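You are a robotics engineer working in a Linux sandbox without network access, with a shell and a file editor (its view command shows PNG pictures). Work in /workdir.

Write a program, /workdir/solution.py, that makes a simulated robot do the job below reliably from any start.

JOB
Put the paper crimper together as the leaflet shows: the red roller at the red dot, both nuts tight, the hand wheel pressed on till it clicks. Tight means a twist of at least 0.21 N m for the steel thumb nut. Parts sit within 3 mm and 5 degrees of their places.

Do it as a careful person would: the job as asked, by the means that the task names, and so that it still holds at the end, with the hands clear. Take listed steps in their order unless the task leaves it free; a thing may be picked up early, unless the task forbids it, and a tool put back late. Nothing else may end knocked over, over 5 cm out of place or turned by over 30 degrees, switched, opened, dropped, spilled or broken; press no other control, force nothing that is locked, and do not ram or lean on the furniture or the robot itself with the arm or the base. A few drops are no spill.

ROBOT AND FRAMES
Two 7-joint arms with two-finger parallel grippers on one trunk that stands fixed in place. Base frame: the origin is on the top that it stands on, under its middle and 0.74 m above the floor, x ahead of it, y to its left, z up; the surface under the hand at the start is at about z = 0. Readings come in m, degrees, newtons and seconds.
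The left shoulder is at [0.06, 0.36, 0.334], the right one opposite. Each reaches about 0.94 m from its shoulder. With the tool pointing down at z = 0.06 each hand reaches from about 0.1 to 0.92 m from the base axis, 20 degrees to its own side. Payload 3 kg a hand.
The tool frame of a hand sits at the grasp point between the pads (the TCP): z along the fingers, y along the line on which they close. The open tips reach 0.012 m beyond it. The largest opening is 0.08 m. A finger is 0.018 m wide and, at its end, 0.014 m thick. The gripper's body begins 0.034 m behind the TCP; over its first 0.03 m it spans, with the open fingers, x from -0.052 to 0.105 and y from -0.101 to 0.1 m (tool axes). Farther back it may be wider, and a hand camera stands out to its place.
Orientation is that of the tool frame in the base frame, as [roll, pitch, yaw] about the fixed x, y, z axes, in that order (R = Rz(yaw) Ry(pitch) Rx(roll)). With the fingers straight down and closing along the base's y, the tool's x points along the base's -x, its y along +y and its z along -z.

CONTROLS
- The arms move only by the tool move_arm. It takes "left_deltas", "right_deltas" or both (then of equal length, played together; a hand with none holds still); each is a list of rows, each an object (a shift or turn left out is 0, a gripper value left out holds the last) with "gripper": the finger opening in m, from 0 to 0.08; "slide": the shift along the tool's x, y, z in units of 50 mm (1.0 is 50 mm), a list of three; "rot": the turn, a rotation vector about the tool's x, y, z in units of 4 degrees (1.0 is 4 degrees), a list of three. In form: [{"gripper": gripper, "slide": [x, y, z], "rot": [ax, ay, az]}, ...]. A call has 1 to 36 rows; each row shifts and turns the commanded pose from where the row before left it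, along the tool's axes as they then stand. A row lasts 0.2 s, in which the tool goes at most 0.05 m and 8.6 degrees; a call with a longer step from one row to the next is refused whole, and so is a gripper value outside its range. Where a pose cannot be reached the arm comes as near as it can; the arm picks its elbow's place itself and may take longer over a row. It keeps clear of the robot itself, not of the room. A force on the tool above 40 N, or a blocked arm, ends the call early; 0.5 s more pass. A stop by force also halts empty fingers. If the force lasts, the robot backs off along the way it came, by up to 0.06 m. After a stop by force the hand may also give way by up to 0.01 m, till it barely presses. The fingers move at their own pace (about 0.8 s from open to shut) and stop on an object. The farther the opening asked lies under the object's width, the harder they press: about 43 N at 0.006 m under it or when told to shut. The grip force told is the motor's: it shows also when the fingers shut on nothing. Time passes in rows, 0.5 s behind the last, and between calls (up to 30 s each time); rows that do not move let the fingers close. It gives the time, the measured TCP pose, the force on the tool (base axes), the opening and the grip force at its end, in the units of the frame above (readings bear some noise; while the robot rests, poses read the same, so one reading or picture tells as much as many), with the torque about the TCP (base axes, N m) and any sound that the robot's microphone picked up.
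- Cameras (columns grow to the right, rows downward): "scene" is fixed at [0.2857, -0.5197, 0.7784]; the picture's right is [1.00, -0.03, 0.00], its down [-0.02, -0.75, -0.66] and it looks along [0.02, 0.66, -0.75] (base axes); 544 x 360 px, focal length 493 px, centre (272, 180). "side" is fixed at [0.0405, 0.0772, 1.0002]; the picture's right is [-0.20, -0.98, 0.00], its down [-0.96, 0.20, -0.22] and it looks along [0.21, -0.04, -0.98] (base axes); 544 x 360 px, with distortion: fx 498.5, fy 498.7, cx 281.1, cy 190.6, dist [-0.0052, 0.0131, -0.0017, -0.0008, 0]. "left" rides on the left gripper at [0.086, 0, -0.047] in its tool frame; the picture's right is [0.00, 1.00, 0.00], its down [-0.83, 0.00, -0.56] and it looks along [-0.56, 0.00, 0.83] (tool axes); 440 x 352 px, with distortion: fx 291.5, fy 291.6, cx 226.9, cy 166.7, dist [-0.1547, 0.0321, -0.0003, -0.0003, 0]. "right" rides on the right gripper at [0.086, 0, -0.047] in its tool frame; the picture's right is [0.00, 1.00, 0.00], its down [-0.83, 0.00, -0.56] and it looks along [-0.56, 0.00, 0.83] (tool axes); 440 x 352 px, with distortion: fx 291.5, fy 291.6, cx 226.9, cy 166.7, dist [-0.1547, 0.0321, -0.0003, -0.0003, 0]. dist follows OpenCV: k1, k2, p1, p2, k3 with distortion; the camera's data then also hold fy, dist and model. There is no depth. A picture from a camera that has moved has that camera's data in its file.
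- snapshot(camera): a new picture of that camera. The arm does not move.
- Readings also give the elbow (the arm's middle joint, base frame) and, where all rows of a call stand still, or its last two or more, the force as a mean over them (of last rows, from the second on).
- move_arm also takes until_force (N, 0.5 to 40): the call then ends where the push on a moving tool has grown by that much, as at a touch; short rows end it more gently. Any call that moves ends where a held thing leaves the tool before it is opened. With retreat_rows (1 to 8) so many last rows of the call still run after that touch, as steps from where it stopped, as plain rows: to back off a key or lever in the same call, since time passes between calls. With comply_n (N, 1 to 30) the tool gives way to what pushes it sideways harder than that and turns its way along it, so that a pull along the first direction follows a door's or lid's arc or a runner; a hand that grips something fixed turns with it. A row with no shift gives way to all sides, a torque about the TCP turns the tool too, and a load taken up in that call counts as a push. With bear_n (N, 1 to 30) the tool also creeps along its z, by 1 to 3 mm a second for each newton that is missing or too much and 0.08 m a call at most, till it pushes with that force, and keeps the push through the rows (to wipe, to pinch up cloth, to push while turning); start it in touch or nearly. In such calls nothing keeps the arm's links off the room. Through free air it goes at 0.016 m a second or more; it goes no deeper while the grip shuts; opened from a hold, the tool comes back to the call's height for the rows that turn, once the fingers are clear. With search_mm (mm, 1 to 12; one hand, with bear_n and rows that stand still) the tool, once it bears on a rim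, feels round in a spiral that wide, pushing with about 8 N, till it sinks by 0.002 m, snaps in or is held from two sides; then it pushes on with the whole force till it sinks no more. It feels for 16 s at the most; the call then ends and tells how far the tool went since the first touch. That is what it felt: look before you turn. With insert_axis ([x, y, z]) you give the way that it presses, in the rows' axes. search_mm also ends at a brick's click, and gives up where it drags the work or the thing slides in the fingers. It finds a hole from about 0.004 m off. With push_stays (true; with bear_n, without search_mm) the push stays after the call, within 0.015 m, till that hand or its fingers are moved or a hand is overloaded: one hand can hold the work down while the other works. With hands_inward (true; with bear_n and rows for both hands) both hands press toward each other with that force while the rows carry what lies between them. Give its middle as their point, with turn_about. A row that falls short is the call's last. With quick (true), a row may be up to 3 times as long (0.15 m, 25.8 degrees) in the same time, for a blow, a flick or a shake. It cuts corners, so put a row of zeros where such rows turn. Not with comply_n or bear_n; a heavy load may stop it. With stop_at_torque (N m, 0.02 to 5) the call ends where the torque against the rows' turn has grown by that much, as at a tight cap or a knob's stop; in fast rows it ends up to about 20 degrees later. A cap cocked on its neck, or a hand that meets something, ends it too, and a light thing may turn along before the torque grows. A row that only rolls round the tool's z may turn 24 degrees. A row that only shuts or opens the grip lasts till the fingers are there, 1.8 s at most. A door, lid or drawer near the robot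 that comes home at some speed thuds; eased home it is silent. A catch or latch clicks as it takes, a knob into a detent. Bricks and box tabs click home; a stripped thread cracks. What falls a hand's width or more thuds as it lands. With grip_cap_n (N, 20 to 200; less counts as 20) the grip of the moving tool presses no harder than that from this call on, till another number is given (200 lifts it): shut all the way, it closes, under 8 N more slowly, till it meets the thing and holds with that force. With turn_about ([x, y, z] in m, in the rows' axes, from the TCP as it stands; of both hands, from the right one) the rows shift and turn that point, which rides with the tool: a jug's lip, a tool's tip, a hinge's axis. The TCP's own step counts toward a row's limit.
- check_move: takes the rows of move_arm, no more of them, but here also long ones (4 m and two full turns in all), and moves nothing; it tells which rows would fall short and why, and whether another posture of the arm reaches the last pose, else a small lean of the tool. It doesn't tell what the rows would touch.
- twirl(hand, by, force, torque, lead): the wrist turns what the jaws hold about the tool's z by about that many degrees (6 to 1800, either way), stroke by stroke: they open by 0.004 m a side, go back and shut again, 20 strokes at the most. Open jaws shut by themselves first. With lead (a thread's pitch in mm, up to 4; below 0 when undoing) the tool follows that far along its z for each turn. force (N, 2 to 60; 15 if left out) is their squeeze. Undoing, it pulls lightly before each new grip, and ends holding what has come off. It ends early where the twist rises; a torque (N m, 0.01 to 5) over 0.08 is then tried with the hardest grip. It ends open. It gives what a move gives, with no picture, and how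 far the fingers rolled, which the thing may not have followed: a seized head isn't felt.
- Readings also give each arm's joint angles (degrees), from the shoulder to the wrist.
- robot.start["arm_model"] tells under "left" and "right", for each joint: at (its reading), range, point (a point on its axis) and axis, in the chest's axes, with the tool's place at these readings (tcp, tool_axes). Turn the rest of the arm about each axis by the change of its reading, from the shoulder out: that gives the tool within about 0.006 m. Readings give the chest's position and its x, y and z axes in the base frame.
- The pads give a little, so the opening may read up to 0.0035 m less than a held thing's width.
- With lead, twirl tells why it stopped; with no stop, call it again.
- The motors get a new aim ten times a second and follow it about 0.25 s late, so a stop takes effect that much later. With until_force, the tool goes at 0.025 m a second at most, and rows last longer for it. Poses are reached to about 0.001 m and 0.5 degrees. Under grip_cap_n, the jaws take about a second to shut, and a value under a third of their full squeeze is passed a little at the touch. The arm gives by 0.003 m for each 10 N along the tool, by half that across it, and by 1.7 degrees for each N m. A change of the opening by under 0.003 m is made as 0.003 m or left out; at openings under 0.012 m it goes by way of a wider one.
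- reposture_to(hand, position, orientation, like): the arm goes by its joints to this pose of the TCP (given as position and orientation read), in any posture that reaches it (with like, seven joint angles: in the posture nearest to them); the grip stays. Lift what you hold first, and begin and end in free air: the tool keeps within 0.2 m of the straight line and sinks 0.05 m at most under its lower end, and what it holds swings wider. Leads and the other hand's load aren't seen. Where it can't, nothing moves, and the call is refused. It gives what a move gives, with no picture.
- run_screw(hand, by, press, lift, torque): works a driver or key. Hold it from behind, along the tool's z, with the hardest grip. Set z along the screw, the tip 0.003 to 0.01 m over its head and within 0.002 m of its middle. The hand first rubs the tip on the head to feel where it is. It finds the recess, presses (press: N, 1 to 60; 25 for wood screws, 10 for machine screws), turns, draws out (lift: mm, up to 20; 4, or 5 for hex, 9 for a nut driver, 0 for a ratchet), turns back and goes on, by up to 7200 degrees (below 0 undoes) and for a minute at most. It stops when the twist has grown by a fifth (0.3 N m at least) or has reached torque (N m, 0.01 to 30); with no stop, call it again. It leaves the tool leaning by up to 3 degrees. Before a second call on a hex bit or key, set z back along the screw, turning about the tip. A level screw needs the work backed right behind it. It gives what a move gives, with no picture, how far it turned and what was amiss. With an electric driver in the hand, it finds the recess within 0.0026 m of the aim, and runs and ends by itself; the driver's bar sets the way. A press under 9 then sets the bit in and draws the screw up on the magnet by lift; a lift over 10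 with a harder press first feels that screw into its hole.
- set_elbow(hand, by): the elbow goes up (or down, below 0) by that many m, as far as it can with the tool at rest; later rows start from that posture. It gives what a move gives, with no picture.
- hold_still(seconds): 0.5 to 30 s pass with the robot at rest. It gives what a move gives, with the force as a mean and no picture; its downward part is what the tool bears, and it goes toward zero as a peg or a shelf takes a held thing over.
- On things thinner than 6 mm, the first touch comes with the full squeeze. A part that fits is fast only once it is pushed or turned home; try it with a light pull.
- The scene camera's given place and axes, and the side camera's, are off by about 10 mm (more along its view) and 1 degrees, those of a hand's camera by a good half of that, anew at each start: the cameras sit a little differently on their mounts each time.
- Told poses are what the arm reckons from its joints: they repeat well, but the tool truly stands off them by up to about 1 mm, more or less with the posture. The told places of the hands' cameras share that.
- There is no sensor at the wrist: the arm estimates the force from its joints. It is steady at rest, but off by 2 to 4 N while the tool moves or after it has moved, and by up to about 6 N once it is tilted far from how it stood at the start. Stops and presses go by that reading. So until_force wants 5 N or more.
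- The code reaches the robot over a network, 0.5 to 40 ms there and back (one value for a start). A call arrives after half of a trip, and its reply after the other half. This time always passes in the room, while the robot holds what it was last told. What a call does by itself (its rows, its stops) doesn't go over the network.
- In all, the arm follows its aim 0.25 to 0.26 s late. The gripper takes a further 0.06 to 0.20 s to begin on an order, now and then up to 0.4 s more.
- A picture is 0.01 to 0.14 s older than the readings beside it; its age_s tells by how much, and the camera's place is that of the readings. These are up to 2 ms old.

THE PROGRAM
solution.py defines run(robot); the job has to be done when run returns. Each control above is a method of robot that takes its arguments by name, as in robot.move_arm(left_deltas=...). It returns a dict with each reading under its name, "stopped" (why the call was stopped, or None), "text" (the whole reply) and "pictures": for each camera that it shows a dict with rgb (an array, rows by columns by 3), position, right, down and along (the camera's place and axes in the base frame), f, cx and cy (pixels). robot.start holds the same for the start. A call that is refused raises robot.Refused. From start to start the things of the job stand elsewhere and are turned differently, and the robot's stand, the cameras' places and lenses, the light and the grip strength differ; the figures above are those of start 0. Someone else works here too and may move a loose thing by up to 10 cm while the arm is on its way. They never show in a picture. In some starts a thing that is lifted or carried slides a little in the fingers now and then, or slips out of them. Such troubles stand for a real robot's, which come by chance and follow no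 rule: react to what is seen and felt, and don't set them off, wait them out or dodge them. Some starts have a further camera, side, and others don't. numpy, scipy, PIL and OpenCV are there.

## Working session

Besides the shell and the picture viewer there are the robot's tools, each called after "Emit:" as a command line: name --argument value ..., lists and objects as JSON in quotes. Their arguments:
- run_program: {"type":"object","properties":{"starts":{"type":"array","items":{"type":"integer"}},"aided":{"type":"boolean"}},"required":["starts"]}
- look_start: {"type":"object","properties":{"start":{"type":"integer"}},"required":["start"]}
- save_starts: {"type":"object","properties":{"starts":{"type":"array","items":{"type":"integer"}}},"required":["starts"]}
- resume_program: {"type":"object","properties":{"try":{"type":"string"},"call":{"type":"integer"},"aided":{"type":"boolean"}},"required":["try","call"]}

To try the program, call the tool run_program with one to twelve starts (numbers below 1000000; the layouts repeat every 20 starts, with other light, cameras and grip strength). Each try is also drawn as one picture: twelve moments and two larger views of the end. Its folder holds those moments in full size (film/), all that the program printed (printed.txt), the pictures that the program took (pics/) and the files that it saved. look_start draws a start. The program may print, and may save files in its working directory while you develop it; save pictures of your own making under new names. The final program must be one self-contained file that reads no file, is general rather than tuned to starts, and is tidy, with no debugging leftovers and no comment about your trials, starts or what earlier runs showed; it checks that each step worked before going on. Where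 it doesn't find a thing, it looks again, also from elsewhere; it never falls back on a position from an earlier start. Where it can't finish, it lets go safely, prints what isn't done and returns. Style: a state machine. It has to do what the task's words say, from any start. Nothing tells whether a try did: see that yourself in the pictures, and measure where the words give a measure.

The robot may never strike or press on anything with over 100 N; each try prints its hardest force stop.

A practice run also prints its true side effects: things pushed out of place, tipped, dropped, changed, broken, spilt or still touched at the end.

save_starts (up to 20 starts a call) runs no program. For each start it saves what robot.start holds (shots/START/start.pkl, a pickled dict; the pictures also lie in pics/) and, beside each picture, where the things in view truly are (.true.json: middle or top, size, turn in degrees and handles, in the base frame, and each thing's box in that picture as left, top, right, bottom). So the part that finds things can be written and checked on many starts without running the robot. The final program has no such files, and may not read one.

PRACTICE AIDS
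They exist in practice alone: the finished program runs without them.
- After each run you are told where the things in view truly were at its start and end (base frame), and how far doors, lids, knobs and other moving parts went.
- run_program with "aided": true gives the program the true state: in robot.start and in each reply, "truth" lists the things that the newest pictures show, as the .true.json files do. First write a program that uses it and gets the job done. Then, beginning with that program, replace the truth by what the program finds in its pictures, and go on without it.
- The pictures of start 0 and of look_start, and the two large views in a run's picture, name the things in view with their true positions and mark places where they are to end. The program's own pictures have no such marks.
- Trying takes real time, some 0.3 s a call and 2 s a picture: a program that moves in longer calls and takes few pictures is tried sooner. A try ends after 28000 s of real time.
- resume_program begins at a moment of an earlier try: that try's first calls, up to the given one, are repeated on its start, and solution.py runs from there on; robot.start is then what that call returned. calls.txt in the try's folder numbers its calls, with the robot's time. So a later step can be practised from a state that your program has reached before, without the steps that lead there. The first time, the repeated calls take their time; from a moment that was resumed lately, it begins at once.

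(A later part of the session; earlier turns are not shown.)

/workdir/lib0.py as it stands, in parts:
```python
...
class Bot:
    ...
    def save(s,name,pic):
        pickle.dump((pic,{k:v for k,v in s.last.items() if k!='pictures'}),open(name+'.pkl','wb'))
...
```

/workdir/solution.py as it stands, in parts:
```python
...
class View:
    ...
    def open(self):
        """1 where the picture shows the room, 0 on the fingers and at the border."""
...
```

Emit:
run_program --starts '[124,125,126,127,128,129,130,131,132,133,134,135]'

```text
start 124: the program ran to its end; ended at 1143 s after 486 calls; force stops 0; side effects: none; picture: runs/066_start124/film.png
truly, at the start (base frame, m): brass bush middle [0.23, -0.013, 0.008], turned 151.0 degrees; brass bush middle [0.253, 0.044, 0.008], turned -15.0 degrees; spacer sleeve middle [0.497, 0.333, 0.066], turned -108.0 degrees; idle roller middle [0.363, 0.209, 0.055], turned 4.0 degrees; brass bush middle [0.34, 0.095, 0.008], turned 7.0 degrees; brass bush middle [0.39, 0.14, 0.026], turned 163.0 degrees; spacer sleeve middle [0.426, -0.165, 0.066], turned -74.0 degrees; drive roller middle [0.399, -0.025, 0.066], turned 76.0 degrees; bearing plate middle [0.255, 0.231, 0.005], turned 118.0 degrees; steel thumb nut middle [0.329, 0.367, 0.009], turned -8.0 degrees; steel thumb nut middle [0.318, 0.007, 0.009], turned -175.0 degrees; hand wheel middle [0.487, 0.048, 0.014], turned 132.0 degrees; paper crimper leaflet middle [0.649, 0.086, 0.133], turned -91.0 degrees; parts block middle [0.458, 0.314, 0.022], turned -108.0 degrees; parts block middle [0.388, -0.144, 0.022], turned -74.0 degrees; brass thumb nut middle [0.508, -0.33, 0.009], turned 90.0 degrees
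truly, at the end (base frame, m): brass bush middle [0.408, 0.091, 0.019], turned 31.0 degrees; brass bush middle [0.408, 0.091, 0.109], turned 35.0 degrees; spacer sleeve middle [0.408, 0.141, 0.058], turned -86.0 degrees; idle roller middle [0.407, 0.091, 0.062], turned 74.0 degrees; brass bush middle [0.408, 0.06, 0.019], turned 48.0 degrees; brass bush middle [0.408, 0.06, 0.109], turned 59.0 degrees; spacer sleeve middle [0.408, 0.009, 0.058], turned -24.0 degrees; drive roller middle [0.408, 0.06, 0.069], turned 56.0 degrees; bearing plate middle [0.408, 0.075, 0.103], turned 90.0 degrees; steel thumb nut middle [0.408, 0.141, 0.117], turned -34.0 degrees; steel thumb nut middle [0.408, 0.009, 0.117], turned 160.0 degrees; hand wheel middle [0.408, 0.06, 0.133], turned -48.0 degrees
lower bush: in place
lower bush: in place
red roller: in place
idle roller: in place
sleeve: in place
sleeve: in place
plate: in place
upper bush: in place
upper bush: in place
thumb nut: in place
thumb nut: in place
hand wheel: in place
The crimper is put together.

start 125: the program ran to its end; ended at 989 s after 406 calls; force stops 0; side effects: none; picture: runs/066_start125/film.png
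truly, at the start (base frame, m): brass bush middle [0.242, 0.1, 0.008], turned 8.0 degrees; brass bush middle [0.322, 0.333, 0.008], turned 40.0 degrees; spacer sleeve middle [0.399, 0.297, 0.066], turned -88.0 degrees; idle roller middle [0.454, 0.146, 0.055], turned -38.0 degrees; brass bush middle [0.487, -0.241, 0.008], turned -168.0 degrees; brass bush middle [0.321, -0.085, 0.008], turned -56.0 degrees; spacer sleeve middle [0.479, -0.166, 0.066], turned -90.0 degrees; drive roller middle [0.508, -0.056, 0.062], turned 149.0 degrees; bearing plate middle [0.184, 0.052, 0.005], turned -31.0 degrees; steel thumb nut middle [0.301, 0.097, 0.009], turned 110.0 degrees; steel thumb nut middle [0.299, 0.04, 0.009], turned 94.0 degrees; hand wheel middle [0.478, 0.019, 0.014], turned -26.0 degrees; brass thumb nut middle [0.508, -0.33, 0.009], turned 90.0 degrees; parts block middle [0.448, -0.135, 0.022], turned -90.0 degrees; letter s tile middle [0.443, -0.34, 0.013], turned -93.0 degrees; heart tile middle [0.378, -0.283, 0.013], turned -86.0 degrees
truly, at the end (base frame, m): brass bush middle [0.408, 0.091, 0.109], turned 60.0 degrees; brass bush middle [0.408, 0.091, 0.019], turned -12.0 degrees; spacer sleeve middle [0.408, 0.009, 0.058], turned -37.0 degrees; idle roller middle [0.408, 0.091, 0.062], turned 32.0 degrees; brass bush middle [0.408, 0.06, 0.109], turned -103.0 degrees; brass bush middle [0.408, 0.059, 0.019], turned 10.0 degrees; spacer sleeve middle [0.408, 0.141, 0.058], turned -60.0 degrees; drive roller middle [0.408, 0.06, 0.069], turned 167.0 degrees; bearing plate middle [0.408, 0.075, 0.103], turned -90.0 degrees; steel thumb nut middle [0.408, 0.009, 0.117], turned 83.0 degrees; steel thumb nut middle [0.408, 0.141, 0.117], turned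 69.0 degrees; hand wheel middle [0.408, 0.06, 0.133], turned -149.0 degrees
lower bush: in place
lower bush: in place
red roller: in place
idle roller: in place
sleeve: in place
sleeve: in place
plate: in place
upper bush: in place
upper bush: in place
thumb nut: in place
thumb nut: in place
hand wheel: in place
The crimper is put together.

start 126: the program ran to its end; ended at 1474 s after 626 calls; force stops 0; side effects: none; picture: runs/066_start126/film.png
truly, at the start (base frame, m): brass bush middle [0.339, 0.073, 0.026], turned -97.0 degrees; brass bush middle [0.325, 0.215, 0.008], turned 31.0 degrees; spacer sleeve middle [0.42, 0.324, 0.066], turned -87.0 degrees; idle roller middle [0.494, 0.354, 0.055], turned -18.0 degrees; brass bush middle [0.202, -0.097, 0.008], turned -28.0 degrees; brass bush middle [0.328, 0.013, 0.026], turned -115.0 degrees; spacer sleeve middle [0.335, -0.202, 0.066], turned -89.0 degrees; drive roller middle [0.397, 0.003, 0.062], turned -90.0 degrees; bearing plate middle [0.17, 0.092, 0.005], turned 33.0 degrees; steel thumb nut middle [0.197, 0.24, 0.009], turned -135.0 degrees; steel thumb nut middle [0.314, -0.061, 0.009], turned -125.0 degrees; hand wheel middle [0.421, 0.17, 0.014], turned -165.0 degrees; paper crimper leaflet middle [0.582, 0.067, 0.133], turned -88.0 degrees; parts block middle [0.391, 0.291, 0.022], turned -87.0 degrees; parts block middle [0.304, -0.171, 0.022], turned -89.0 degrees; brass thumb nut middle [0.458, -0.33, 0.009], turned 90.0 degrees
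truly, at the end (base frame, m): brass bush middle [0.358, 0.091, 0.019], turned 64.0 degrees; brass bush middle [0.358, 0.091, 0.109], turned 129.0 degrees; spacer sleeve middle [0.358, 0.141, 0.058], turned -136.0 degrees; idle roller middle [0.358, 0.091, 0.062], turned -138.0 degrees; brass bush middle [0.358, 0.06, 0.019], turned 140.0 degrees; brass bush middle [0.358, 0.06, 0.109], turned 74.0 degrees; spacer sleeve middle [0.358, 0.009, 0.058], turned 141.0 degrees; drive roller middle [0.358, 0.06, 0.069], turned -90.0 degrees; bearing plate middle [0.358, 0.075, 0.103], turned -90.0 degrees; steel thumb nut middle [0.358, 0.141, 0.117], turned 88.0 degrees; steel thumb nut middle [0.358, 0.009, 0.117], turned 178.0 degrees; hand wheel middle [0.358, 0.06, 0.133], turned -154.0 degrees
lower bush: in place
lower bush: in place
red roller: in place
idle roller: in place
sleeve: in place
sleeve: in place
plate: in place
upper bush: in place
upper bush: in place
thumb nut: in place
thumb nut: in place
hand wheel: in place
The crimper is put together.

start 127: the program ran to its end; ended at 1181 s after 473 calls; force stops 0; side effects: none; picture: runs/066_start127/film.png
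truly, at the start (base frame, m): brass bush middle [0.307, 0.115, 0.008], turned 106.0 degrees; brass bush middle [0.31, 0.241, 0.008], turned 10.0 degrees; spacer sleeve middle [0.475, 0.311, 0.066], turned -91.0 degrees; idle roller middle [0.58, 0.37, 0.055], turned -168.0 degrees; brass bush middle [0.287, 0.177, 0.008], turned -121.0 degrees; brass bush middle [0.238, -0.084, 0.008], turned 175.0 degrees; spacer sleeve middle [0.452, -0.182, 0.066], turned -100.0 degrees; drive roller middle [0.487, -0.028, 0.015], turned -90.0 degrees; bearing plate middle [0.255, 0.306, 0.005], turned -102.0 degrees; steel thumb nut middle [0.334, 0.163, 0.009], turned 169.0 degrees; steel thumb nut middle [0.256, -0.037, 0.009], turned 58.0 degrees; hand wheel middle [0.488, 0.139, 0.014], turned -105.0 degrees; paper crimper leaflet middle [0.641, 0.07, 0.133], turned -89.0 degrees; parts block middle [0.427, -0.146, 0.022], turned -100.0 degrees; parts block middle [0.444, 0.281, 0.022], turned -91.0 degrees; brass thumb nut middle [0.508, -0.33, 0.009], turned 90.0 degrees
truly, at the end (base frame, m): brass bush middle [0.408, 0.059, 0.109], turned 153.0 degrees; brass bush middle [0.408, 0.091, 0.019], turned -107.0 degrees; spacer sleeve middle [0.408, 0.141, 0.058], turned -61.0 degrees; idle roller middle [0.409, 0.091, 0.062], turned 82.0 degrees; brass bush middle [0.408, 0.059, 0.019], turned -72.0 degrees; brass bush middle [0.409, 0.091, 0.109], turned -165.0 degrees; spacer sleeve middle [0.408, 0.009, 0.058], turned 129.0 degrees; drive roller middle [0.408, 0.059, 0.069], turned -19.0 degrees; bearing plate middle [0.408, 0.076, 0.103], turned 90.0 degrees; steel thumb nut middle [0.408, 0.141, 0.117], turned -40.0 degrees; steel thumb nut middle [0.408,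 0.009, 0.117], turned 18.0 degrees; hand wheel middle [0.408, 0.059, 0.133], turned 45.0 degrees
lower bush: in place
lower bush: in place
red roller: in place
idle roller: in place
sleeve: in place
sleeve: in place
plate: in place
upper bush: in place
upper bush: in place
thumb nut: in place
thumb nut: in place
hand wheel: in place
The crimper is put together.

start 128: the program ran to its end; ended at 1191 s after 517 calls; force stops 0; side effects: none; picture: runs/066_start128/film.png
truly, at the start (base frame, m): brass bush middle [0.244, 0.315, 0.008], turned -178.0 degrees; brass bush middle [0.464, 0.102, 0.008], turned 26.0 degrees; spacer sleeve middle [0.461, 0.447, 0.066], turned -86.0 degrees; idle roller middle [0.377, 0.322, 0.055], turned -77.0 degrees; brass bush middle [0.299, -0.063, 0.008], turned -12.0 degrees; brass bush middle [0.327, -0.009, 0.008], turned 12.0 degrees; spacer sleeve middle [0.468, -0.103, 0.066], turned -96.0 degrees; drive roller middle [0.473, 0.032, 0.062], turned 44.0 degrees; bearing plate middle [0.226, 0.12, 0.005], turned -122.0 degrees; steel thumb nut middle [0.317, 0.428, 0.009], turned -171.0 degrees; steel thumb nut middle [0.317, -0.083, 0.009], turned 19.0 degrees; hand wheel middle [0.488, 0.187, 0.014], turned -79.0 degrees; paper crimper leaflet middle [0.645, 0.179, 0.133], turned -92.0 degrees; parts block middle [0.44, -0.068, 0.022], turned -96.0 degrees; parts block middle [0.432, 0.414, 0.022], turned -86.0 degrees; heart tile middle [0.378, -0.183, 0.013], turned -86.0 degrees
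truly, at the end (base frame, m): brass bush middle [0.409, 0.191, 0.109], turned -128.0 degrees; brass bush middle [0.408, 0.16, 0.019], turned 34.0 degrees; spacer sleeve middle [0.408, 0.241, 0.058], turned -56.0 degrees; idle roller middle [0.409, 0.191, 0.062], turned -7.0 degrees; brass bush middle [0.408, 0.16, 0.109], turned -84.0 degrees; brass bush middle [0.408, 0.191, 0.019], turned -108.0 degrees; spacer sleeve middle [0.408, 0.109, 0.058], turned -47.0 degrees; drive roller middle [0.408, 0.16, 0.069], turned 43.0 degrees; bearing plate middle [0.408, 0.176, 0.103], turned -90.0 degrees; steel thumb nut middle [0.408, 0.241, 0.117], turned -157.0 degrees; steel thumb nut middle [0.408, 0.109, 0.117], turned -8.0 degrees; hand wheel middle [0.408, 0.16, 0.133], turned 132.0 degrees
lower bush: in place
lower bush: in place
red roller: in place
idle roller: in place
sleeve: in place
sleeve: in place
plate: in place
upper bush: in place
upper bush: in place
thumb nut: in place
thumb nut: in place
approach: the hand wheel is no longer where it was
hand wheel: in place
The crimper is put together.

start 129: the program ran to its end; ended at 1357 s after 592 calls; force stops 0; side effects: none; picture: runs/066_start129/film.png
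truly, at the start (base frame, m): brass bush middle [0.286, 0.323, 0.008], turned 129.0 degrees; brass bush middle [0.457, 0.019, 0.01], turned -60.0 degrees; spacer sleeve middle [0.417, 0.411, 0.066], turned -67.0 degrees; idle roller middle [0.491, 0.267, 0.055], turned -7.0 degrees; brass bush middle [0.407, 0.181, 0.026], turned 15.0 degrees; brass bush middle [0.3, -0.096, 0.018], turned -56.0 degrees; spacer sleeve middle [0.477, -0.079, 0.066], turned -88.0 degrees; drive roller middle [0.512, 0.091, 0.015], turned -11.0 degrees; bearing plate middle [0.284, -0.028, 0.005], turned 115.0 degrees; steel thumb nut middle [0.285, 0.253, 0.009], turned -106.0 degrees; steel thumb nut middle [0.412, 0.047, 0.009], turned 73.0 degrees; hand wheel middle [0.482, 0.137, 0.014], turned -147.0 degrees; paper crimper leaflet middle [0.639, 0.175, 0.133], turned -90.0 degrees; parts block middle [0.444, -0.05, 0.022], turned -88.0 degrees; parts block middle [0.4, 0.371, 0.022], turned -67.0 degrees; brass thumb nut middle [0.508, -0.23, 0.009], turned 90.0 degrees
truly, at the end (base frame, m): brass bush middle [0.408, 0.159, 0.109], turned 151.0 degrees; brass bush middle [0.408, 0.19, 0.109], turned -130.0 degrees; spacer sleeve middle [0.408, 0.241, 0.058], turned -87.0 degrees; idle roller middle [0.408, 0.19, 0.062], turned 63.0 degrees; brass bush middle [0.408, 0.159, 0.019], turned 35.0 degrees; brass bush middle [0.408, 0.19, 0.019], turned -165.0 degrees; spacer sleeve middle [0.408, 0.109, 0.058], turned -38.0 degrees; drive roller middle [0.408, 0.159, 0.069], turned -35.0 degrees; bearing plate middle [0.408, 0.175, 0.103], turned 90.0 degrees; steel thumb nut middle [0.408, 0.109, 0.117], turned -153.0 degrees; steel thumb nut middle [0.408, 0.241, 0.117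], turned 85.0 degrees; hand wheel middle [0.408, 0.159, 0.133], turned 43.0 degrees
lower bush: in place
lower bush: in place
red roller: in place
idle roller: in place
sleeve: in place
sleeve: in place
plate: in place
upper bush: in place
upper bush: in place
thumb nut: in place
thumb nut: in place
hand wheel: in place
The crimper is put together.

start 130: the program ran to its end; ended at 1209 s after 530 calls; force stops 0; side effects: none; picture: runs/066_start130/film.png
truly, at the start (base frame, m): brass bush middle [0.317, -0.052, 0.008], turned -26.0 degrees; brass bush middle [0.304, 0.081, 0.008], turned 54.0 degrees; spacer sleeve middle [0.436, 0.327, 0.066], turned -87.0 degrees; idle roller middle [0.402, 0.13, 0.055], turned -94.0 degrees; brass bush middle [0.485, -0.215, 0.008], turned -177.0 degrees; brass bush middle [0.227, -0.125, 0.008], turned -26.0 degrees; spacer sleeve middle [0.45, -0.134, 0.066], turned -75.0 degrees; drive roller middle [0.453, 0.007, 0.062], turned 157.0 degrees; bearing plate middle [0.245, 0.256, 0.005], turned 123.0 degrees; steel thumb nut middle [0.194, 0.053, 0.009], turned -84.0 degrees; steel thumb nut middle [0.147, -0.002, 0.009], turned -179.0 degrees; hand wheel middle [0.447, 0.07, 0.014], turned 92.0 degrees; brass thumb nut middle [0.458, -0.33, 0.009], turned 90.0 degrees; parts block middle [0.412, -0.112, 0.022], turned -75.0 degrees; paper crimper leaflet middle [0.601, 0.087, 0.133], turned -90.0 degrees; letter s tile middle [0.393, -0.34, 0.013], turned -93.0 degrees
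truly, at the end (base frame, m): brass bush middle [0.358, 0.059, 0.019], turned 55.0 degrees; brass bush middle [0.358, 0.091, 0.019], turned -87.0 degrees; spacer sleeve middle [0.358, 0.009, 0.058], turned -36.0 degrees; idle roller middle [0.358, 0.091, 0.062], turned -24.0 degrees; brass bush middle [0.358, 0.059, 0.109], turned -138.0 degrees; brass bush middle [0.358, 0.091, 0.109], turned 115.0 degrees; spacer sleeve middle [0.358, 0.141, 0.058], turned -45.0 degrees; drive roller middle [0.358, 0.059, 0.069], turned 157.0 degrees; bearing plate middle [0.358, 0.075, 0.103], turned 90.0 degrees; steel thumb nut middle [0.358, 0.009, 0.117], turned -149.0 degrees; steel thumb nut middle [0.358, 0.141, 0.117], turned -10.0 degrees; hand wheel middle [0.358, 0.059, 0.133], turned -88.0 degrees
approach: the bush is no longer where it was
lower bush: in place
lower bush: in place
red roller: in place
idle roller: in place
sleeve: in place
sleeve: in place
plate: in place
upper bush: in place
upper bush: in place
thumb nut: in place
thumb nut: in place
hand wheel: in place
The crimper is put together.

start 131: the program ran to its end; ended at 1116 s after 453 calls; force stops 0; side effects: none; picture: runs/066_start131/film.png
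truly, at the start (base frame, m): brass bush middle [0.224, -0.009, 0.009], turned -123.0 degrees; brass bush middle [0.325, 0.34, 0.008], turned -160.0 degrees; spacer sleeve middle [0.461, 0.317, 0.066], turned -92.0 degrees; idle roller middle [0.556, 0.252, 0.055], turned -160.0 degrees; brass bush middle [0.261, -0.102, 0.008], turned 80.0 degrees; brass bush middle [0.35, -0.146, 0.008], turned 112.0 degrees; spacer sleeve middle [0.472, -0.165, 0.066], turned -107.0 degrees; drive roller middle [0.504, 0.074, 0.062], turned 81.0 degrees; bearing plate middle [0.352, 0.44, 0.005], turned 168.0 degrees; steel thumb nut middle [0.311, 0.08, 0.009], turned 88.0 degrees; steel thumb nut middle [0.224, 0.014, 0.009], turned -115.0 degrees; hand wheel middle [0.493, 0.16, 0.014], turned 177.0 degrees; paper crimper leaflet middle [0.637, -0.008, 0.133], turned -90.0 degrees; parts block middle [0.429, 0.287, 0.022], turned -92.0 degrees; parts block middle [0.451, -0.126, 0.022], turned -107.0 degrees; heart tile middle [0.378, -0.283, 0.013], turned -86.0 degrees
truly, at the end (base frame, m): brass bush middle [0.408, 0.091, 0.109], turned 175.0 degrees; brass bush middle [0.408, 0.06, 0.019], turned -91.0 degrees; spacer sleeve middle [0.408, 0.141, 0.058], turned -62.0 degrees; idle roller middle [0.408, 0.091, 0.062], turned 90.0 degrees; brass bush middle [0.408, 0.06, 0.109], turned -60.0 degrees; brass bush middle [0.408, 0.091, 0.019], turned 41.0 degrees; spacer sleeve middle [0.408, 0.009, 0.058], turned 123.0 degrees; drive roller middle [0.408, 0.06, 0.069], turned 80.0 degrees; bearing plate middle [0.409, 0.075, 0.103], turned 90.0 degrees; steel thumb nut middle [0.408, 0.009, 0.117], turned 63.0 degrees; steel thumb nut middle [0.408, 0.141, 0.117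], turned -140.0 degrees; hand wheel middle [0.408, 0.06, 0.133], turned -43.0 degrees
lower bush: in place
lower bush: in place
red roller: in place
idle roller: in place
sleeve: in place
sleeve: in place
plate: in place
upper bush: in place
upper bush: in place
thumb nut: in place
thumb nut: in place
hand wheel: in place
The crimper is put together.

start 132: the program ran to its end; ended at 1436 s after 673 calls; force stops 0; side effects: none; picture: runs/066_start132/film.png
truly, at the start (base frame, m): brass bush middle [0.36, 0.277, 0.008], turned 10.0 degrees; brass bush middle [0.283, 0.295, 0.008], turned -128.0 degrees; spacer sleeve middle [0.481, 0.358, 0.066], turned -81.0 degrees; idle roller middle [0.314, 0.119, 0.055], turned -112.0 degrees; brass bush middle [0.387, -0.202, 0.009], turned 3.0 degrees; brass bush middle [0.31, -0.108, 0.008], turned -100.0 degrees; spacer sleeve middle [0.486, -0.196, 0.066], turned -81.0 degrees; drive roller middle [0.496, -0.049, 0.062], turned -118.0 degrees; bearing plate middle [0.198, 0.031, 0.005], turned -103.0 degrees; steel thumb nut middle [0.323, -0.178, 0.009], turned 8.0 degrees; hand wheel middle [0.484, 0.158, 0.014], turned -157.0 degrees; paper crimper leaflet middle [0.645, -0.001, 0.133], turned -89.0 degrees; parts block middle [0.455, 0.322, 0.022], turned -81.0 degrees; parts block middle [0.451, -0.171, 0.022], turned -81.0 degrees; brass thumb nut middle [0.508, -0.33, 0.009], turned 90.0 degrees; letter s tile middle [0.443, -0.34, 0.013], turned -93.0 degrees
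truly, at the end (base frame, m): brass bush middle [0.408, 0.091, 0.019], turned 132.0 degrees; brass bush middle [0.409, 0.059, 0.019], turned -43.0 degrees; spacer sleeve middle [0.408, 0.141, 0.058], turned -51.0 degrees; idle roller middle [0.407, 0.091, 0.062], turned -41.0 degrees; brass bush middle [0.409, 0.06, 0.109], turned 61.0 degrees; brass bush middle [0.408, 0.091, 0.109], turned -145.0 degrees; spacer sleeve middle [0.408, 0.009, 0.058], turned -31.0 degrees; drive roller middle [0.409, 0.059, 0.069], turned -94.0 degrees; bearing plate middle [0.408, 0.076, 0.103], turned -90.0 degrees; steel thumb nut middle [0.408, 0.009, 0.117], turned -117.0 degrees; steel thumb nut middle [0.408, 0.141, 0.117], turned -31.0 degrees; hand wheel middle [0.409, 0.059, 0.133], turned 15.0 degrees
lower bush: in place
lower bush: in place
red roller: in place
idle roller: in place
sleeve: in place
sleeve: in place
plate: in place
carry: the right hand did not arrive (stopped in row 4 (right hand): the held thing left the tool; the commanded pose is now the measured one)
upper bush: in place
upper bush: in place
thumb nut: in place
approach: the nut is no longer where it was
thumb nut: in place
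hand wheel: in place
The crimper is put together.

start 133: the program ran to its end; ended at 1196 s after 510 calls; force stops 0; side effects: none; picture: runs/066_start133/film.png
truly, at the start (base frame, m): brass bush middle [0.261, 0.245, 0.026], turned -126.0 degrees; brass bush middle [0.36, 0.375, 0.008], turned 134.0 degrees; spacer sleeve middle [0.461, 0.367, 0.066], turned -100.0 degrees; idle roller middle [0.391, 0.315, 0.061], turned -154.0 degrees; brass bush middle [0.224, 0.112, 0.008], turned -31.0 degrees; brass bush middle [0.337, -0.16, 0.008], turned -21.0 degrees; spacer sleeve middle [0.501, -0.13, 0.066], turned -89.0 degrees; drive roller middle [0.512, 0.026, 0.062], turned 166.0 degrees; bearing plate middle [0.28, 0.038, 0.005], turned 130.0 degrees; steel thumb nut middle [0.265, 0.251, 0.009], turned -150.0 degrees; steel thumb nut middle [0.314, -0.104, 0.009], turned 113.0 degrees; hand wheel middle [0.491, 0.122, 0.014], turned 124.0 degrees; paper crimper leaflet middle [0.648, 0.133, 0.133], turned -91.0 degrees; parts block middle [0.425, 0.341, 0.022], turned -100.0 degrees; parts block middle [0.469, -0.1, 0.022], turned -89.0 degrees
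truly, at the end (base frame, m): brass bush middle [0.408, 0.11, 0.019], turned -86.0 degrees; brass bush middle [0.408, 0.11, 0.109], turned 1.0 degrees; spacer sleeve middle [0.408, 0.191, 0.058], turned 91.0 degrees; idle roller middle [0.408, 0.14, 0.062], turned -84.0 degrees; brass bush middle [0.408, 0.141, 0.019], turned 80.0 degrees; brass bush middle [0.408, 0.141, 0.109], turned 32.0 degrees; spacer sleeve middle [0.407, 0.059, 0.058], turned -39.0 degrees; drive roller middle [0.408, 0.11, 0.069], turned 166.0 degrees; bearing plate middle [0.408, 0.125, 0.103], turned 90.0 degrees; steel thumb nut middle [0.408, 0.059, 0.117], turned 170.0 degrees; steel thumb nut middle [0.408, 0.191, 0.117], turned -41.0 degrees; hand wheel middle [0.408, 0.11, 0.133], turned -56.0 degrees
lower bush: in place
lower bush: in place
red roller: in place
idle roller: in place
sleeve: in place
sleeve: in place
plate: in place
upper bush: in place
upper bush: in place
carry: the right hand did not arrive (stopped in row 4 (right hand): the held thing left the tool; the commanded pose is now the measured one)
thumb nut: in place
thumb nut: in place
hand wheel: in place
The crimper is put together.

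start 134: the program ran to its end; ended at 1068 s after 436 calls; force stops 0; side effects: none; picture: runs/066_start134/film.png
truly, at the start (base frame, m): brass bush middle [0.349, 0.028, 0.008], turned -68.0 degrees; brass bush middle [0.377, 0.371, 0.008], turned -18.0 degrees; spacer sleeve middle [0.479, 0.316, 0.066], turned -90.0 degrees; idle roller middle [0.509, 0.147, 0.055], turned 12.0 degrees; brass bush middle [0.425, 0.052, 0.026], turned 97.0 degrees; brass bush middle [0.263, -0.054, 0.008], turned -56.0 degrees; spacer sleeve middle [0.485, -0.129, 0.066], turned -60.0 degrees; drive roller middle [0.494, 0.008, 0.062], turned 102.0 degrees; bearing plate middle [0.234, 0.1, 0.005], turned -141.0 degrees; steel thumb nut middle [0.282, 0.304, 0.009], turned 78.0 degrees; steel thumb nut middle [0.225, -0.07, 0.009], turned -57.0 degrees; hand wheel middle [0.494, 0.067, 0.014], turned 90.0 degrees; parts block middle [0.443, -0.118, 0.022], turned -60.0 degrees; parts block middle [0.448, 0.285, 0.022], turned -90.0 degrees; paper crimper leaflet middle [0.642, 0.087, 0.133], turned -90.0 degrees; brass thumb nut middle [0.508, -0.33, 0.009], turned 90.0 degrees
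truly, at the end (base frame, m): brass bush middle [0.408, 0.09, 0.019], turned 172.0 degrees; brass bush middle [0.408, 0.059, 0.109], turned 21.0 degrees; spacer sleeve middle [0.408, 0.141, 0.058], turned 138.0 degrees; idle roller middle [0.408, 0.09, 0.062], turned 82.0 degrees; brass bush middle [0.408, 0.059, 0.019], turned 118.0 degrees; brass bush middle [0.408, 0.09, 0.109], turned -6.0 degrees; spacer sleeve middle [0.408, 0.009, 0.058], turned -10.0 degrees; drive roller middle [0.408, 0.059, 0.069], turned 109.0 degrees; bearing plate middle [0.408, 0.075, 0.103], turned -90.0 degrees; steel thumb nut middle [0.408, 0.009, 0.117], turned 32.0 degrees; steel thumb nut middle [0.408, 0.141, 0.117], turned -81.0 degrees; hand wheel middle [0.408, 0.059, 0.133], turned -83.0 degrees
lower bush: in place
lower bush: in place
red roller: in place
idle roller: in place
sleeve: in place
sleeve: in place
plate: in place
upper bush: in place
upper bush: in place
thumb nut: in place
thumb nut: in place
hand wheel: in place
The crimper is put together.

start 135: the program ran to its end; ended at 1495 s after 665 calls; force stops 0; side effects: none; picture: runs/066_start135/film.png
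truly, at the start (base frame, m): brass bush middle [0.183, 0.08, 0.008], turned -61.0 degrees; brass bush middle [0.494, 0.243, 0.008], turned 102.0 degrees; spacer sleeve middle [0.376, 0.362, 0.066], turned -77.0 degrees; idle roller middle [0.391, 0.302, 0.061], turned -77.0 degrees; brass bush middle [0.335, -0.071, 0.008], turned -28.0 degrees; brass bush middle [0.276, 0.008, 0.018], turned 41.0 degrees; spacer sleeve middle [0.468, -0.085, 0.066], turned -87.0 degrees; drive roller middle [0.569, -0.033, 0.015], turned -86.0 degrees; bearing plate middle [0.226, 0.013, 0.005], turned -18.0 degrees; steel thumb nut middle [0.204, 0.225, 0.009], turned 3.0 degrees; steel thumb nut middle [0.48, 0.064, 0.009], turned -16.0 degrees; hand wheel middle [0.478, 0.159, 0.014], turned -75.0 degrees; parts block middle [0.436, -0.056, 0.022], turned -87.0 degrees; paper crimper leaflet middle [0.638, 0.248, 0.133], turned -93.0 degrees; parts block middle [0.353, 0.325, 0.022], turned -77.0 degrees; heart tile middle [0.378, -0.233, 0.013], turned -86.0 degrees
truly, at the end (base frame, m): brass bush middle [0.409, 0.141, 0.109], turned 130.0 degrees; brass bush middle [0.409, 0.11, 0.109], turned 142.0 degrees; spacer sleeve middle [0.407, 0.059, 0.058], turned -47.0 degrees; idle roller middle [0.409, 0.141, 0.062], turned -7.0 degrees; brass bush middle [0.408, 0.141, 0.019], turned -148.0 degrees; brass bush middle [0.408, 0.11, 0.019], turned 111.0 degrees; spacer sleeve middle [0.408, 0.191, 0.058], turned -57.0 degrees; drive roller middle [0.408, 0.11, 0.069], turned 1.0 degrees; bearing plate middle [0.409, 0.125, 0.103], turned -90.0 degrees; steel thumb nut middle [0.408, 0.191, 0.117], turned -32.0 degrees; steel thumb nut middle [0.408, 0.059, 0.117],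 turned -12.0 degrees; hand wheel middle [0.408, 0.11, 0.133], turned 103.0 degrees
lower bush: in place
lower bush: in place
red roller: in place
idle roller: in place
sleeve: in place
sleeve: in place
plate: in place
upper bush: in place
upper bush: in place
thumb nut: in place
thumb nut: in place
hand wheel: in place
The crimper is put together.
```

```bash
cd /workdir && cp solution.py v/sol_066.py && rm -rf src_066 && cp -r src src_066 && ls runs/066_start124 runs/066_start124/film && head -c 1500 runs/066_start124/calls.txt && echo ... && tail -n 30 runs/066_start124/calls.txt | cut -c1-260; cat mont.py
```

```text
runs/066_start124:
calls.txt
film
film.png
pics
printed.txt
solution.py

runs/066_start124/film:
00_0s.png
01_24s.png
02_87s.png
03_140s.png
04_189s.png
05_236s.png
06_318s.png
07_399s.png
08_501s.png
09_673s.png
10_944s.png
11_1143s.png
1 3.5 s reposture_to
2 5.2 s reposture_to
3 5.9 s move_arm
4 6.8 s move_arm
5 6.8 s snapshot
6 8.6 s move_arm
7 8.6 s snapshot
8 11.7 s move_arm
9 11.7 s snapshot
10 14.7 s move_arm
11 14.7 s snapshot
12 16.4 s move_arm
13 16.4 s snapshot
14 18.7 s reposture_to
15 20.7 s reposture_to
16 21.4 s move_arm
17 22.4 s move_arm
18 22.4 s snapshot
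19 24.1 s move_arm
20 24.1 s snapshot
21 25.7 s move_arm
22 25.7 s snapshot
23 28.8 s move_arm
24 28.8 s snapshot
25 30.4 s move_arm
26 30.4 s snapshot
27 31.9 s move_arm
28 31.9 s snapshot
29 35.1 s move_arm
30 35.1 s snapshot
31 37.2 s move_arm
32 37.2 s snapshot
33 39.4 s move_arm
34 39.4 s snapshot
35 74.0 s reposture_to
36 75.1 s move_arm
37 75.1 s snapshot
38 75.5 s check_move
39 81.0 s move_arm
40 81.0 s snapshot
41 82.6 s move_arm
42 84.1 s move_arm
43 85.2 s move_arm
44 87.2 s move_arm
45 87.2 s check_move
46 88.7 s move_arm
47 90.6 s reposture_to
48 90.6 s check_move
49 96.6 s move_arm
50 98.0 s move_arm
51 100.5 s move_arm
52 100.5 s snapshot
53 107.4 s move_arm
54 108.3 s move_arm
55 111.5 s move_arm
56 111.5 s snapshot
57 128.5 s check_move
58 129.8 s move_arm
59 133.5 s reposture_to
60 134.2 s move_arm
61 134.2 s snapshot
62 134.6 s check_move
63 140.2 s move_arm
64 140.2 s snapshot
65 141.7 s move_arm
66 143.0 s move_arm
67 144.0 s move_arm
68 145.9 s move_arm
69 146.0 s check_move
70 147.5 s move_arm
71 154.1 s reposture_to
72 154.1 s check_move
73 160.2 s move_arm
74 161.5 s move_arm
75 164.7 s move_arm
76 165.6 s move_arm
...
457 1093.9 s move_arm
458 1095.1 s move_arm
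459 1096.0 s move_arm
460 1099.1 s move_arm
461 1099.1 s snapshot
462 1099.5 s check_move
463 1100.5 s move_arm
464 1106.2 s reposture_to
465 1107.3 s move_arm
466 1107.3 s snapshot
467 1107.4 s check_move
468 1112.6 s move_arm
469 1112.6 s snapshot
470 1114.0 s move_arm
471 1115.7 s move_arm
472 1117.4 s move_arm
473 1119.5 s move_arm
474 1119.6 s check_move
475 1121.1 s move_arm
476 1126.2 s reposture_to
477 1126.2 s check_move
478 1127.7 s move_arm
479 1129.0 s move_arm
480 1132.7 s move_arm
481 1134.7 s move_arm
482 1135.7 s move_arm
483 1138.8 s move_arm
484 1138.8 s snapshot
485 1141.3 s reposture_to
486 1143.0 s reposture_to
import sys
from PIL import Image, ImageDraw
run=sys.argv[1]; names=sys.argv[2:]
import glob
ims=[Image.open(glob.glob(f'runs/{run}/pics/{int(n):03d}_*.png')[0]).convert('RGB') for n in names]
C=4; R=(len(ims)+C-1)//C; w,h=440,352
o=Image.new('RGB',(C*w,R*h))
for i,(im,n) in enumerate(zip(ims,names)):
    ImageDraw.Draw(im).text((4,4),n,fill=(255,255,0)); o.paste(im,(i%C*w,i//C*h))
o.save('v/m.png')
```

View /workdir/runs/066_start135/film.png

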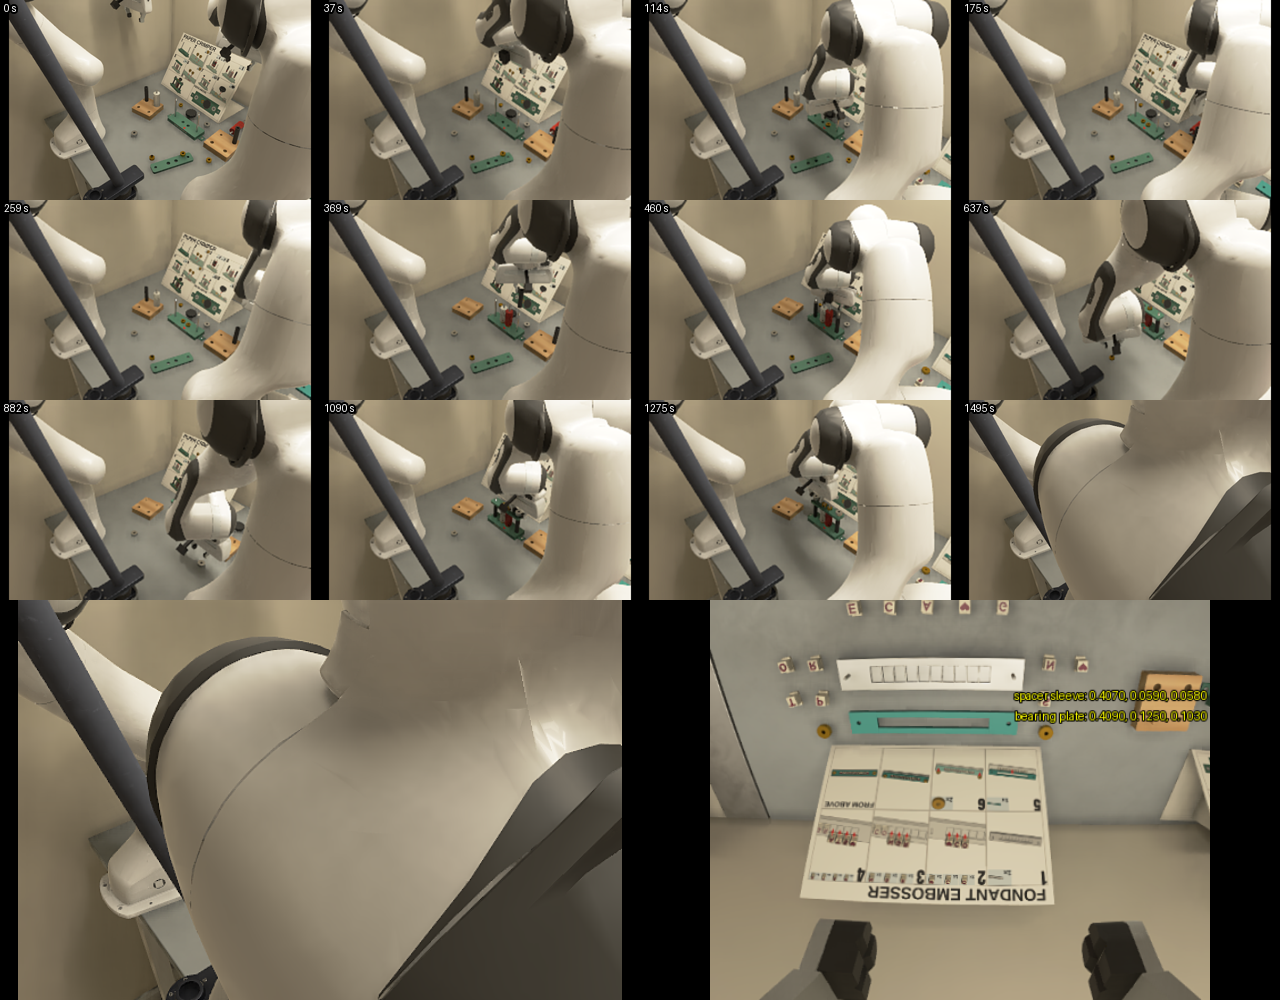

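```bash
cd /workdir && python - <<'E'
import glob
from PIL import Image, ImageDraw
o=Image.new('RGB',(4*440,3*352))
for i,s in enumerate(range(124,136)):
    f=sorted(glob.glob(f'runs/066_start{s}/pics/*.png'))
    snaps=[l.split()[0] for l in open(f'runs/066_start{s}/calls.txt') if 'snapshot' in l]
    print(s,len(f),f[-1],len(snaps))
    im=Image.open(f[-1]).convert('RGB').resize((440,352))
    ImageDraw.Draw(im).text((4,4),str(s),fill=(255,255,0)); o.paste(im,(i%4*440,i//4*352))
o.save('v/m.png')
E
grep -il "not confirmed\|not done" runs/066_*/printed.txt; grep -c twirl runs/066_*/calls.txt; sed -n '/^class Job/,$p' solution.py | head -330
```

```text
124 69 runs/066_start124/pics/530_right.png 65
125 60 runs/066_start125/pics/447_right.png 56
126 94 runs/066_start126/pics/677_right.png 90
127 72 runs/066_start127/pics/518_right.png 68
128 81 runs/066_start128/pics/563_right.png 77
129 91 runs/066_start129/pics/641_right.png 87
130 87 runs/066_start130/pics/577_left.png 83
131 67 runs/066_start131/pics/499_right.png 63
132 114 runs/066_start132/pics/725_left.png 110
133 84 runs/066_start133/pics/557_right.png 80
134 71 runs/066_start134/pics/483_right.png 67
135 102 runs/066_start135/pics/718_right.png 98
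runs/066_start124/calls.txt:8
runs/066_start125/calls.txt:8
runs/066_start126/calls.txt:8
runs/066_start127/calls.txt:8
runs/066_start128/calls.txt:8
runs/066_start129/calls.txt:8
runs/066_start130/calls.txt:8
runs/066_start131/calls.txt:8
runs/066_start132/calls.txt:8
runs/066_start133/calls.txt:8
runs/066_start134/calls.txt:8
runs/066_start135/calls.txt:8
class Job:
    """A state machine: each state is a method that does one thing and gives the next state."""

    def __init__(self, robot):
        self.troubles = (Setback, robot.Refused, ValueError, cv2.error)
        self.left, self.right = Arm(robot, "left"), Arm(robot, "right")
        self.left.twin, self.right.twin = self.right, self.left
        self.arm = self.right
        self.bench = Bench()
        self.errand = None
        self.suspect = None
        self.held = None
        self.hold = None
        self.jostled = False
        self.furthest = 0
        self.setbacks = 0
        self.detours = 0
        self.searches = 0
        self.pulls = 0
        self.firm = 0
        self.doubts = {}

    def run(self):
        state = self.begin
        while state:
            try:
                state = state()
            except self.troubles as trouble:
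                print(f"{state.__name__}: {trouble}")
                self.setbacks += 1
                state = self.recover if self.setbacks <= PATIENCE else self.give_up

    # -- helpers

    @property
    def plan(self):
        return self.errand.plan

    def arms(self):
        """What it costs to use each arm."""
        return {self.arm: 0.0, self.arm.twin: 1.5}

    def park(self, arm):
        if np.abs(arm.q - arm.parked).max() > 3:
            travel(arm, arm.chain.forward(arm.parked)[0], arm.parked, self.bench.around())

    def use(self, arm):
        self.park(arm.twin)
        self.arm = arm

    def make_round(self, arm, stops=None):
        """Pictures of the whole bench, or from the stops that are given."""
        self.use(arm)
        swivel, usual = ROUNDS[arm.name]
        height, pitch = GAZES[self.searches % len(GAZES)]
        poses = [Pose(np.array([x, y, height]), tool_axes(yaw, pitch)) for x, y, yaw in stops or usual]
        travel(arm, poses[0], arm.chain.posture(poses[0], swivel), self.bench.around())
        arm.grip(0.08)
        views = []
        for pose in poses:
            arm.feel(pose, 0.045)
            views.append(arm.look())
        return views

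    def look_closely(self, thing):
        """Pictures of a thing from several sides."""
        stops = viewpoints(self.bench, thing, self.arm)
        if len(stops) < 2 and len(other := viewpoints(self.bench, thing, self.arm.twin)) > len(stops):
            self.use(self.arm.twin)
            stops = other
        views = []
        for stance in stops:
            travel(self.arm, stance.tool, stance.q, self.bench.around())
            descend(self.arm, stance, 0.0)
            views.append(self.arm.look())
        return views

    def sits(self, thing, views):
        """Whether a part shows in its seat: in these pictures, or else in some from near, which are added to them.

        A bush must show more clearly, as one that lies tipped over its hole looks much alike.
        """
        needed = (BELIEVED + SURE) / 2 if thing.shape is BUSH else SUSPECTED
        if seating(thing, views, self.bench.things) > needed:
            return True
        views += self.look_closely(thing)
        return seating(thing, views, self.bench.things) > needed

    def still_holding(self):
        return abs(self.arm.opening - self.hold.width) < self.hold.play

    def held_now(self):
        """The held part where it is now."""
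        if not self.still_holding():
            raise Setback(f"the {self.held.shape.name} is not in the hand")
        self.held.pose = self.arm.tool @ self.hold.pose
        return self.held

    def tool_for(self, pose):
        """The hand's pose that has the held part at this pose, its foot exactly so even if the hand leans."""
        tool = pose @ self.hold.pose.inverse()
        foot = self.hold.pose.place(-self.held.shape.half * Z)
        return tool.shifted((self.arm.aim.R - self.arm.tool.R) @ foot)

    def let_go(self):
        """Opens the fingers and rises off the part, which is a thing on the bench again."""
        thing, self.held = self.held_now(), None
        self.bench.things.append(thing)
        self.arm.grip(self.plan.put.opening)
        return thing

    def slide(self):
        """Looks how far the held part has slid down in the fingers, and allows for that from now on."""
        drop = sag(self.held_now(), self.arm.look())
        if drop <= 1.5 * MM:
            return 0.0
        self.hold.pose = self.hold.pose.shifted(-drop * self.arm.tool.R[2])
        return drop

    def is_down(self):
        """Whether the held part is as low as its seat lets it go."""
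        thing = self.held_now()
        over = thing.pose.p[2] - self.plan.put.thing.p[2] - (4 * SEATED if thing.shape.is_long else SEATED)
        return over < 0 or over < thing.shape.leeway and over < self.slide()

    def rub_round(self, stride):
        """Feels round in ever wider spirals till the held part is down. Tells whether it is."""
        arm = self.arm
        for reach in (4, 7, 11):
            if self.is_down():
                return True
            arm.play([{}, {}], bear_n=10, search_mm=reach, insert_axis=(-arm.tool.R[2]).tolist())
            if not self.is_down():
                arm.feel(arm.aim.shifted((self.plan.put.thing.p - self.held.pose.p - 6 * MM) * Z), stride,
                         until_force=TOUCH)
        return self.is_down()

    def tap_round(self):
        """Taps round till the held roller is down, as rubbing would swivel it in the fingers. Tells whether it is."""
        if self.is_down():
            return True
        arm = self.arm
        rim = arm.tool.p[2]
        for tap in TAPS:
            goal = self.tool_for(self.plan.put.thing).shifted(self.bench.base.pose.R @ tap)
            arm.feel(goal.shifted((arm.tool.p - goal.p + 8 * MM) * Z), 4 * MM, until_force=BUMP)
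            arm.feel(goal.shifted(-6 * MM * Z), 2 * MM, until_force=TOUCH)
            if rim - arm.tool.p[2] > 0.7 * SHAFT and self.is_down():
                return True
        return False

    def pass_red_roller(self, seated):
        """Lowers the idle roller a little off its line past the rim of the red one, which may lean in its bush."""
        aside = 4 * MM * self.bench.base.pose.R[:, 0]
        for offset in (aside + 0.09 * Z, aside + 0.055 * Z, 0.035 * Z):
            if self.arm.feel(seated.shifted(offset), 4 * MM, until_force=TOUCH):
                return

    def to_nut(self, roll=0.0):
        """Brings the open jaws round the nut that is on its stud."""
        R = self.plan.put.tool.R
        self.arm.move(Pose(self.plan.thing.pose.p - R @ self.hold.pose.p, R @ about(Z, roll)))

    def twists(self):
        """Turns the nut on in small steps with the hardest grip, and gives the twist after each as felt in letting go.

        The pads carry most on the nut's flats, so the steps sweep over some of these.
        """
        arm = self.arm
        self.to_nut(-35)
        for _ in range(10):
            arm.grip(0.0)
            arm.roll(7, 3.6)
            strained = arm.moment
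            arm.grip(self.plan.put.opening)
            yield (strained - arm.moment)[2]

    def clicked(self):
        return any(word in self.arm.heard for word in ("snap", "click"))

    def back_off(self, thing):
        self.arm.rise(max(0.045, thing.top + 0.03 - self.arm.tool.p[2]))

    def fastening(self):
        """The state that follows when the held part stands on its seat."""
        return {NUT: self.screw, WHEEL: self.press}.get(self.errand.seat.shape, self.release)

    # -- finding out

    def begin(self):
        """Gets to know the bench and the cameras."""
        views = self.make_round(self.left) + self.make_round(self.right)
        if not self.bench.learn(views):
            self.searches += 1
            raise Setback("the crimper's base is not found")
        self.bench.complete(views)
        self.bench.clutter = find_clutter(views, self.bench.things)
        return self.choose

    def survey(self):
        """Looks over the bench again with the arm at work, and with the other if a part is still missing.

        One that stays lost is looked for further out. At last the parts that may have been knocked out are checked.
        """
        self.searches += 1
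        self.jostled = False
        bench, views = self.bench, []
        for arm in (self.arm, self.arm.twin):
            views += self.make_round(arm)
            bench.check(views)
            bench.take_in(views)
            bench.complete(views)
            if not any(map(bench.missing, KIT)):
                break
        if self.setbacks > 1 and any(map(bench.missing, KIT)):
            views += self.make_round(self.right, FAR_STOPS)
            bench.clutter = find_clutter(views, bench.things, WIDE_GRID)
            bench.complete(views, WIDE_GRID)
        checked = []
        while thing := first(thing for thing in bench.shaky() if thing not in checked):
            checked.append(thing)
            if not self.sits(thing, views):
                bench.unseat(thing)
                bench.complete(views)
        return self.choose

    def inspect(self):
        """Finds out from near how a doubtful part lies, and whether it is one at all."""
        thing, bench = self.suspect, self.bench
        views = self.look_closely(thing)
        found = find_parts(views, thing.shape, bench.others(thing), 1, thing) if views else [thing]
        if not found or views and found[0].score < (SUSPECTED + BELIEVED) / 2:
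            bench.refute([thing])
            raise Setback(f"no {thing.shape.name} shows where one was expected")
        bench.things = [*bench.others(thing), replace(found[0], inspected=True)]
        return self.choose

    def choose(self):
        """Decides which part goes where next."""
        seats = self.bench.open_seats()
        if not seats:
            return self.finish
        if seats[0].shape is DRIVE and not self.bench.dot_seen:
            raise Setback("the red dot is not found")
        parts = self.bench.loose(seats[0].shape)
        if not parts:
            self.bench.refuted.clear()
            raise Setback(f"no {seats[0].shape.name} is found")
        self.errand = next_errand(self.bench, seats, self.arms())
        if self.errand is None:
            self.suspect = first(part for part in parts if not part.inspected)
            if self.suspect:
                return self.inspect
            self.bench.refute([part for part in parts if part.score < BELIEVED])
            self.left.failed, self.right.failed = [], []
            raise Setback(f"there is no way to bring the {seats[0].label} to its place")
        thing = self.plan.thing
        doubtful = thing.score < (SURE if thing.shape.is_small else BELIEVED + 0.04) or not upright(thing)
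        if thing.shape.is_round and doubtful and not thing.inspected:
            self.suspect = thing
            return self.inspect
        self.detours += self.errand.seat is None
        return self.approach if self.detours <= 2 * PATIENCE else self.give_up

    # -- fetching a part

    def approach(self):
        """Brings the open hand over the part, and makes sure that all still lies as it did."""
        arm, thing, pick, bench = self.plan.arm, self.plan.thing, self.plan.pick, self.bench
        self.use(arm)
        travel(arm, pick.tool, pick.q, bench.around())
        arm.grip(pick.opening)
        if gone := bench.check([arm.look()]):
            raise Setback(f"the {gone[0].shape.name} is no longer where it was")
        descend(arm, pick, max(0.045, thing.top + 0.03 - pick.tool.p[2]))
        view, before = arm.look(), thing.pose
        if gone := bench.check([view]):
            raise Setback(f"the {gone[0].shape.name} is no longer where it was")
        fit([thing], [on_floor(2 * MM)], [view], bench.things)
        distance, angle = before.apart(thing.pose)
        if distance > 3 * MM or angle > 8:
            self.detours += 1
            return self.choose
        change = thing.pose @ before.inverse()
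        pick.tool, pick.thing = change @ pick.tool, change @ pick.thing
        return self.grasp

    def grasp(self):
        """Shuts the fingers on the part and lifts it, unless it only needs fastening. One that slides is put back."""
        arm, thing, pick, hold = self.arm, self.plan.thing, self.plan.pick, self.plan.hold
        arm.move(pick.tool.shifted(max(8 * MM, thing.top + 0.015 - pick.tool.p[2]) * Z), 0.015)
        if arm.feel(pick.tool, 3 * MM, until_force=10) and arm.tool.apart(pick.tool)[0] > 2.5 * MM:
            arm.failed.append(pick.tool)
            raise Setback(f"the fingers met something beside the {thing.shape.name}")
        measured = arm.tool.inverse() @ pick.thing
        arm.grip(0.0)
        if abs(arm.opening - hold.width) > hold.play:
            thing.inspected, thing.score = False, 0.0
            raise Setback(f"the fingers did not get the {thing.shape.name}")
        # The pads centre the part and square it to themselves; in their plane it stays as it was.
        lean = rotvec_of(measured.R @ hold.pose.R.T)[1]
        place = np.array([measured.p[0], hold.pose.p[1], measured.p[2]])
        self.hold = replace(hold, pose=Pose(place, turn(lean * Y) @ hold.pose.R), width=arm.opening)
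        self.held, arm.heard = thing, ""
        self.bench.things.remove(thing)
        if self.errand.seat and self.bench.is_started(thing, self.errand.seat):
            self.plan.put = pick
            return self.fastening()
        arm.rise(0.024)
        if thing.shape.is_long and self.detours < PATIENCE and self.slide() > 6 * MM:
            print(f"grasp: the {thing.shape.name} slid in the fingers")
            self.detours += 1
            self.errand = Errand(replace(self.plan, put=pick))
            return self.lay
        return self.carry

    def carry(self):
        """Takes the part to above where it is to go."""
        put = self.plan.put
        travel(self.arm, put.tool, put.q, self.bench.around(), self.hold.pose.place(self.held_now().shape.skin))
        self.held_now()
        return self.insert if self.errand.seat else self.lay

    def lay(self):
        """Sets the part down on the table, or in a hole of a parts block."""
        arm, put = self.arm, self.plan.put
        descend(arm, put, 0.015 if self.held.shape.is_small else 0.01 + SHAFT)
        arm.feel(self.tool_for(put.thing).shifted(-3 * MM * Z), 2 * MM, until_force=TOUCH - 1)
        if self.held.shape in ROLLERS:
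            self.tap_round()
```

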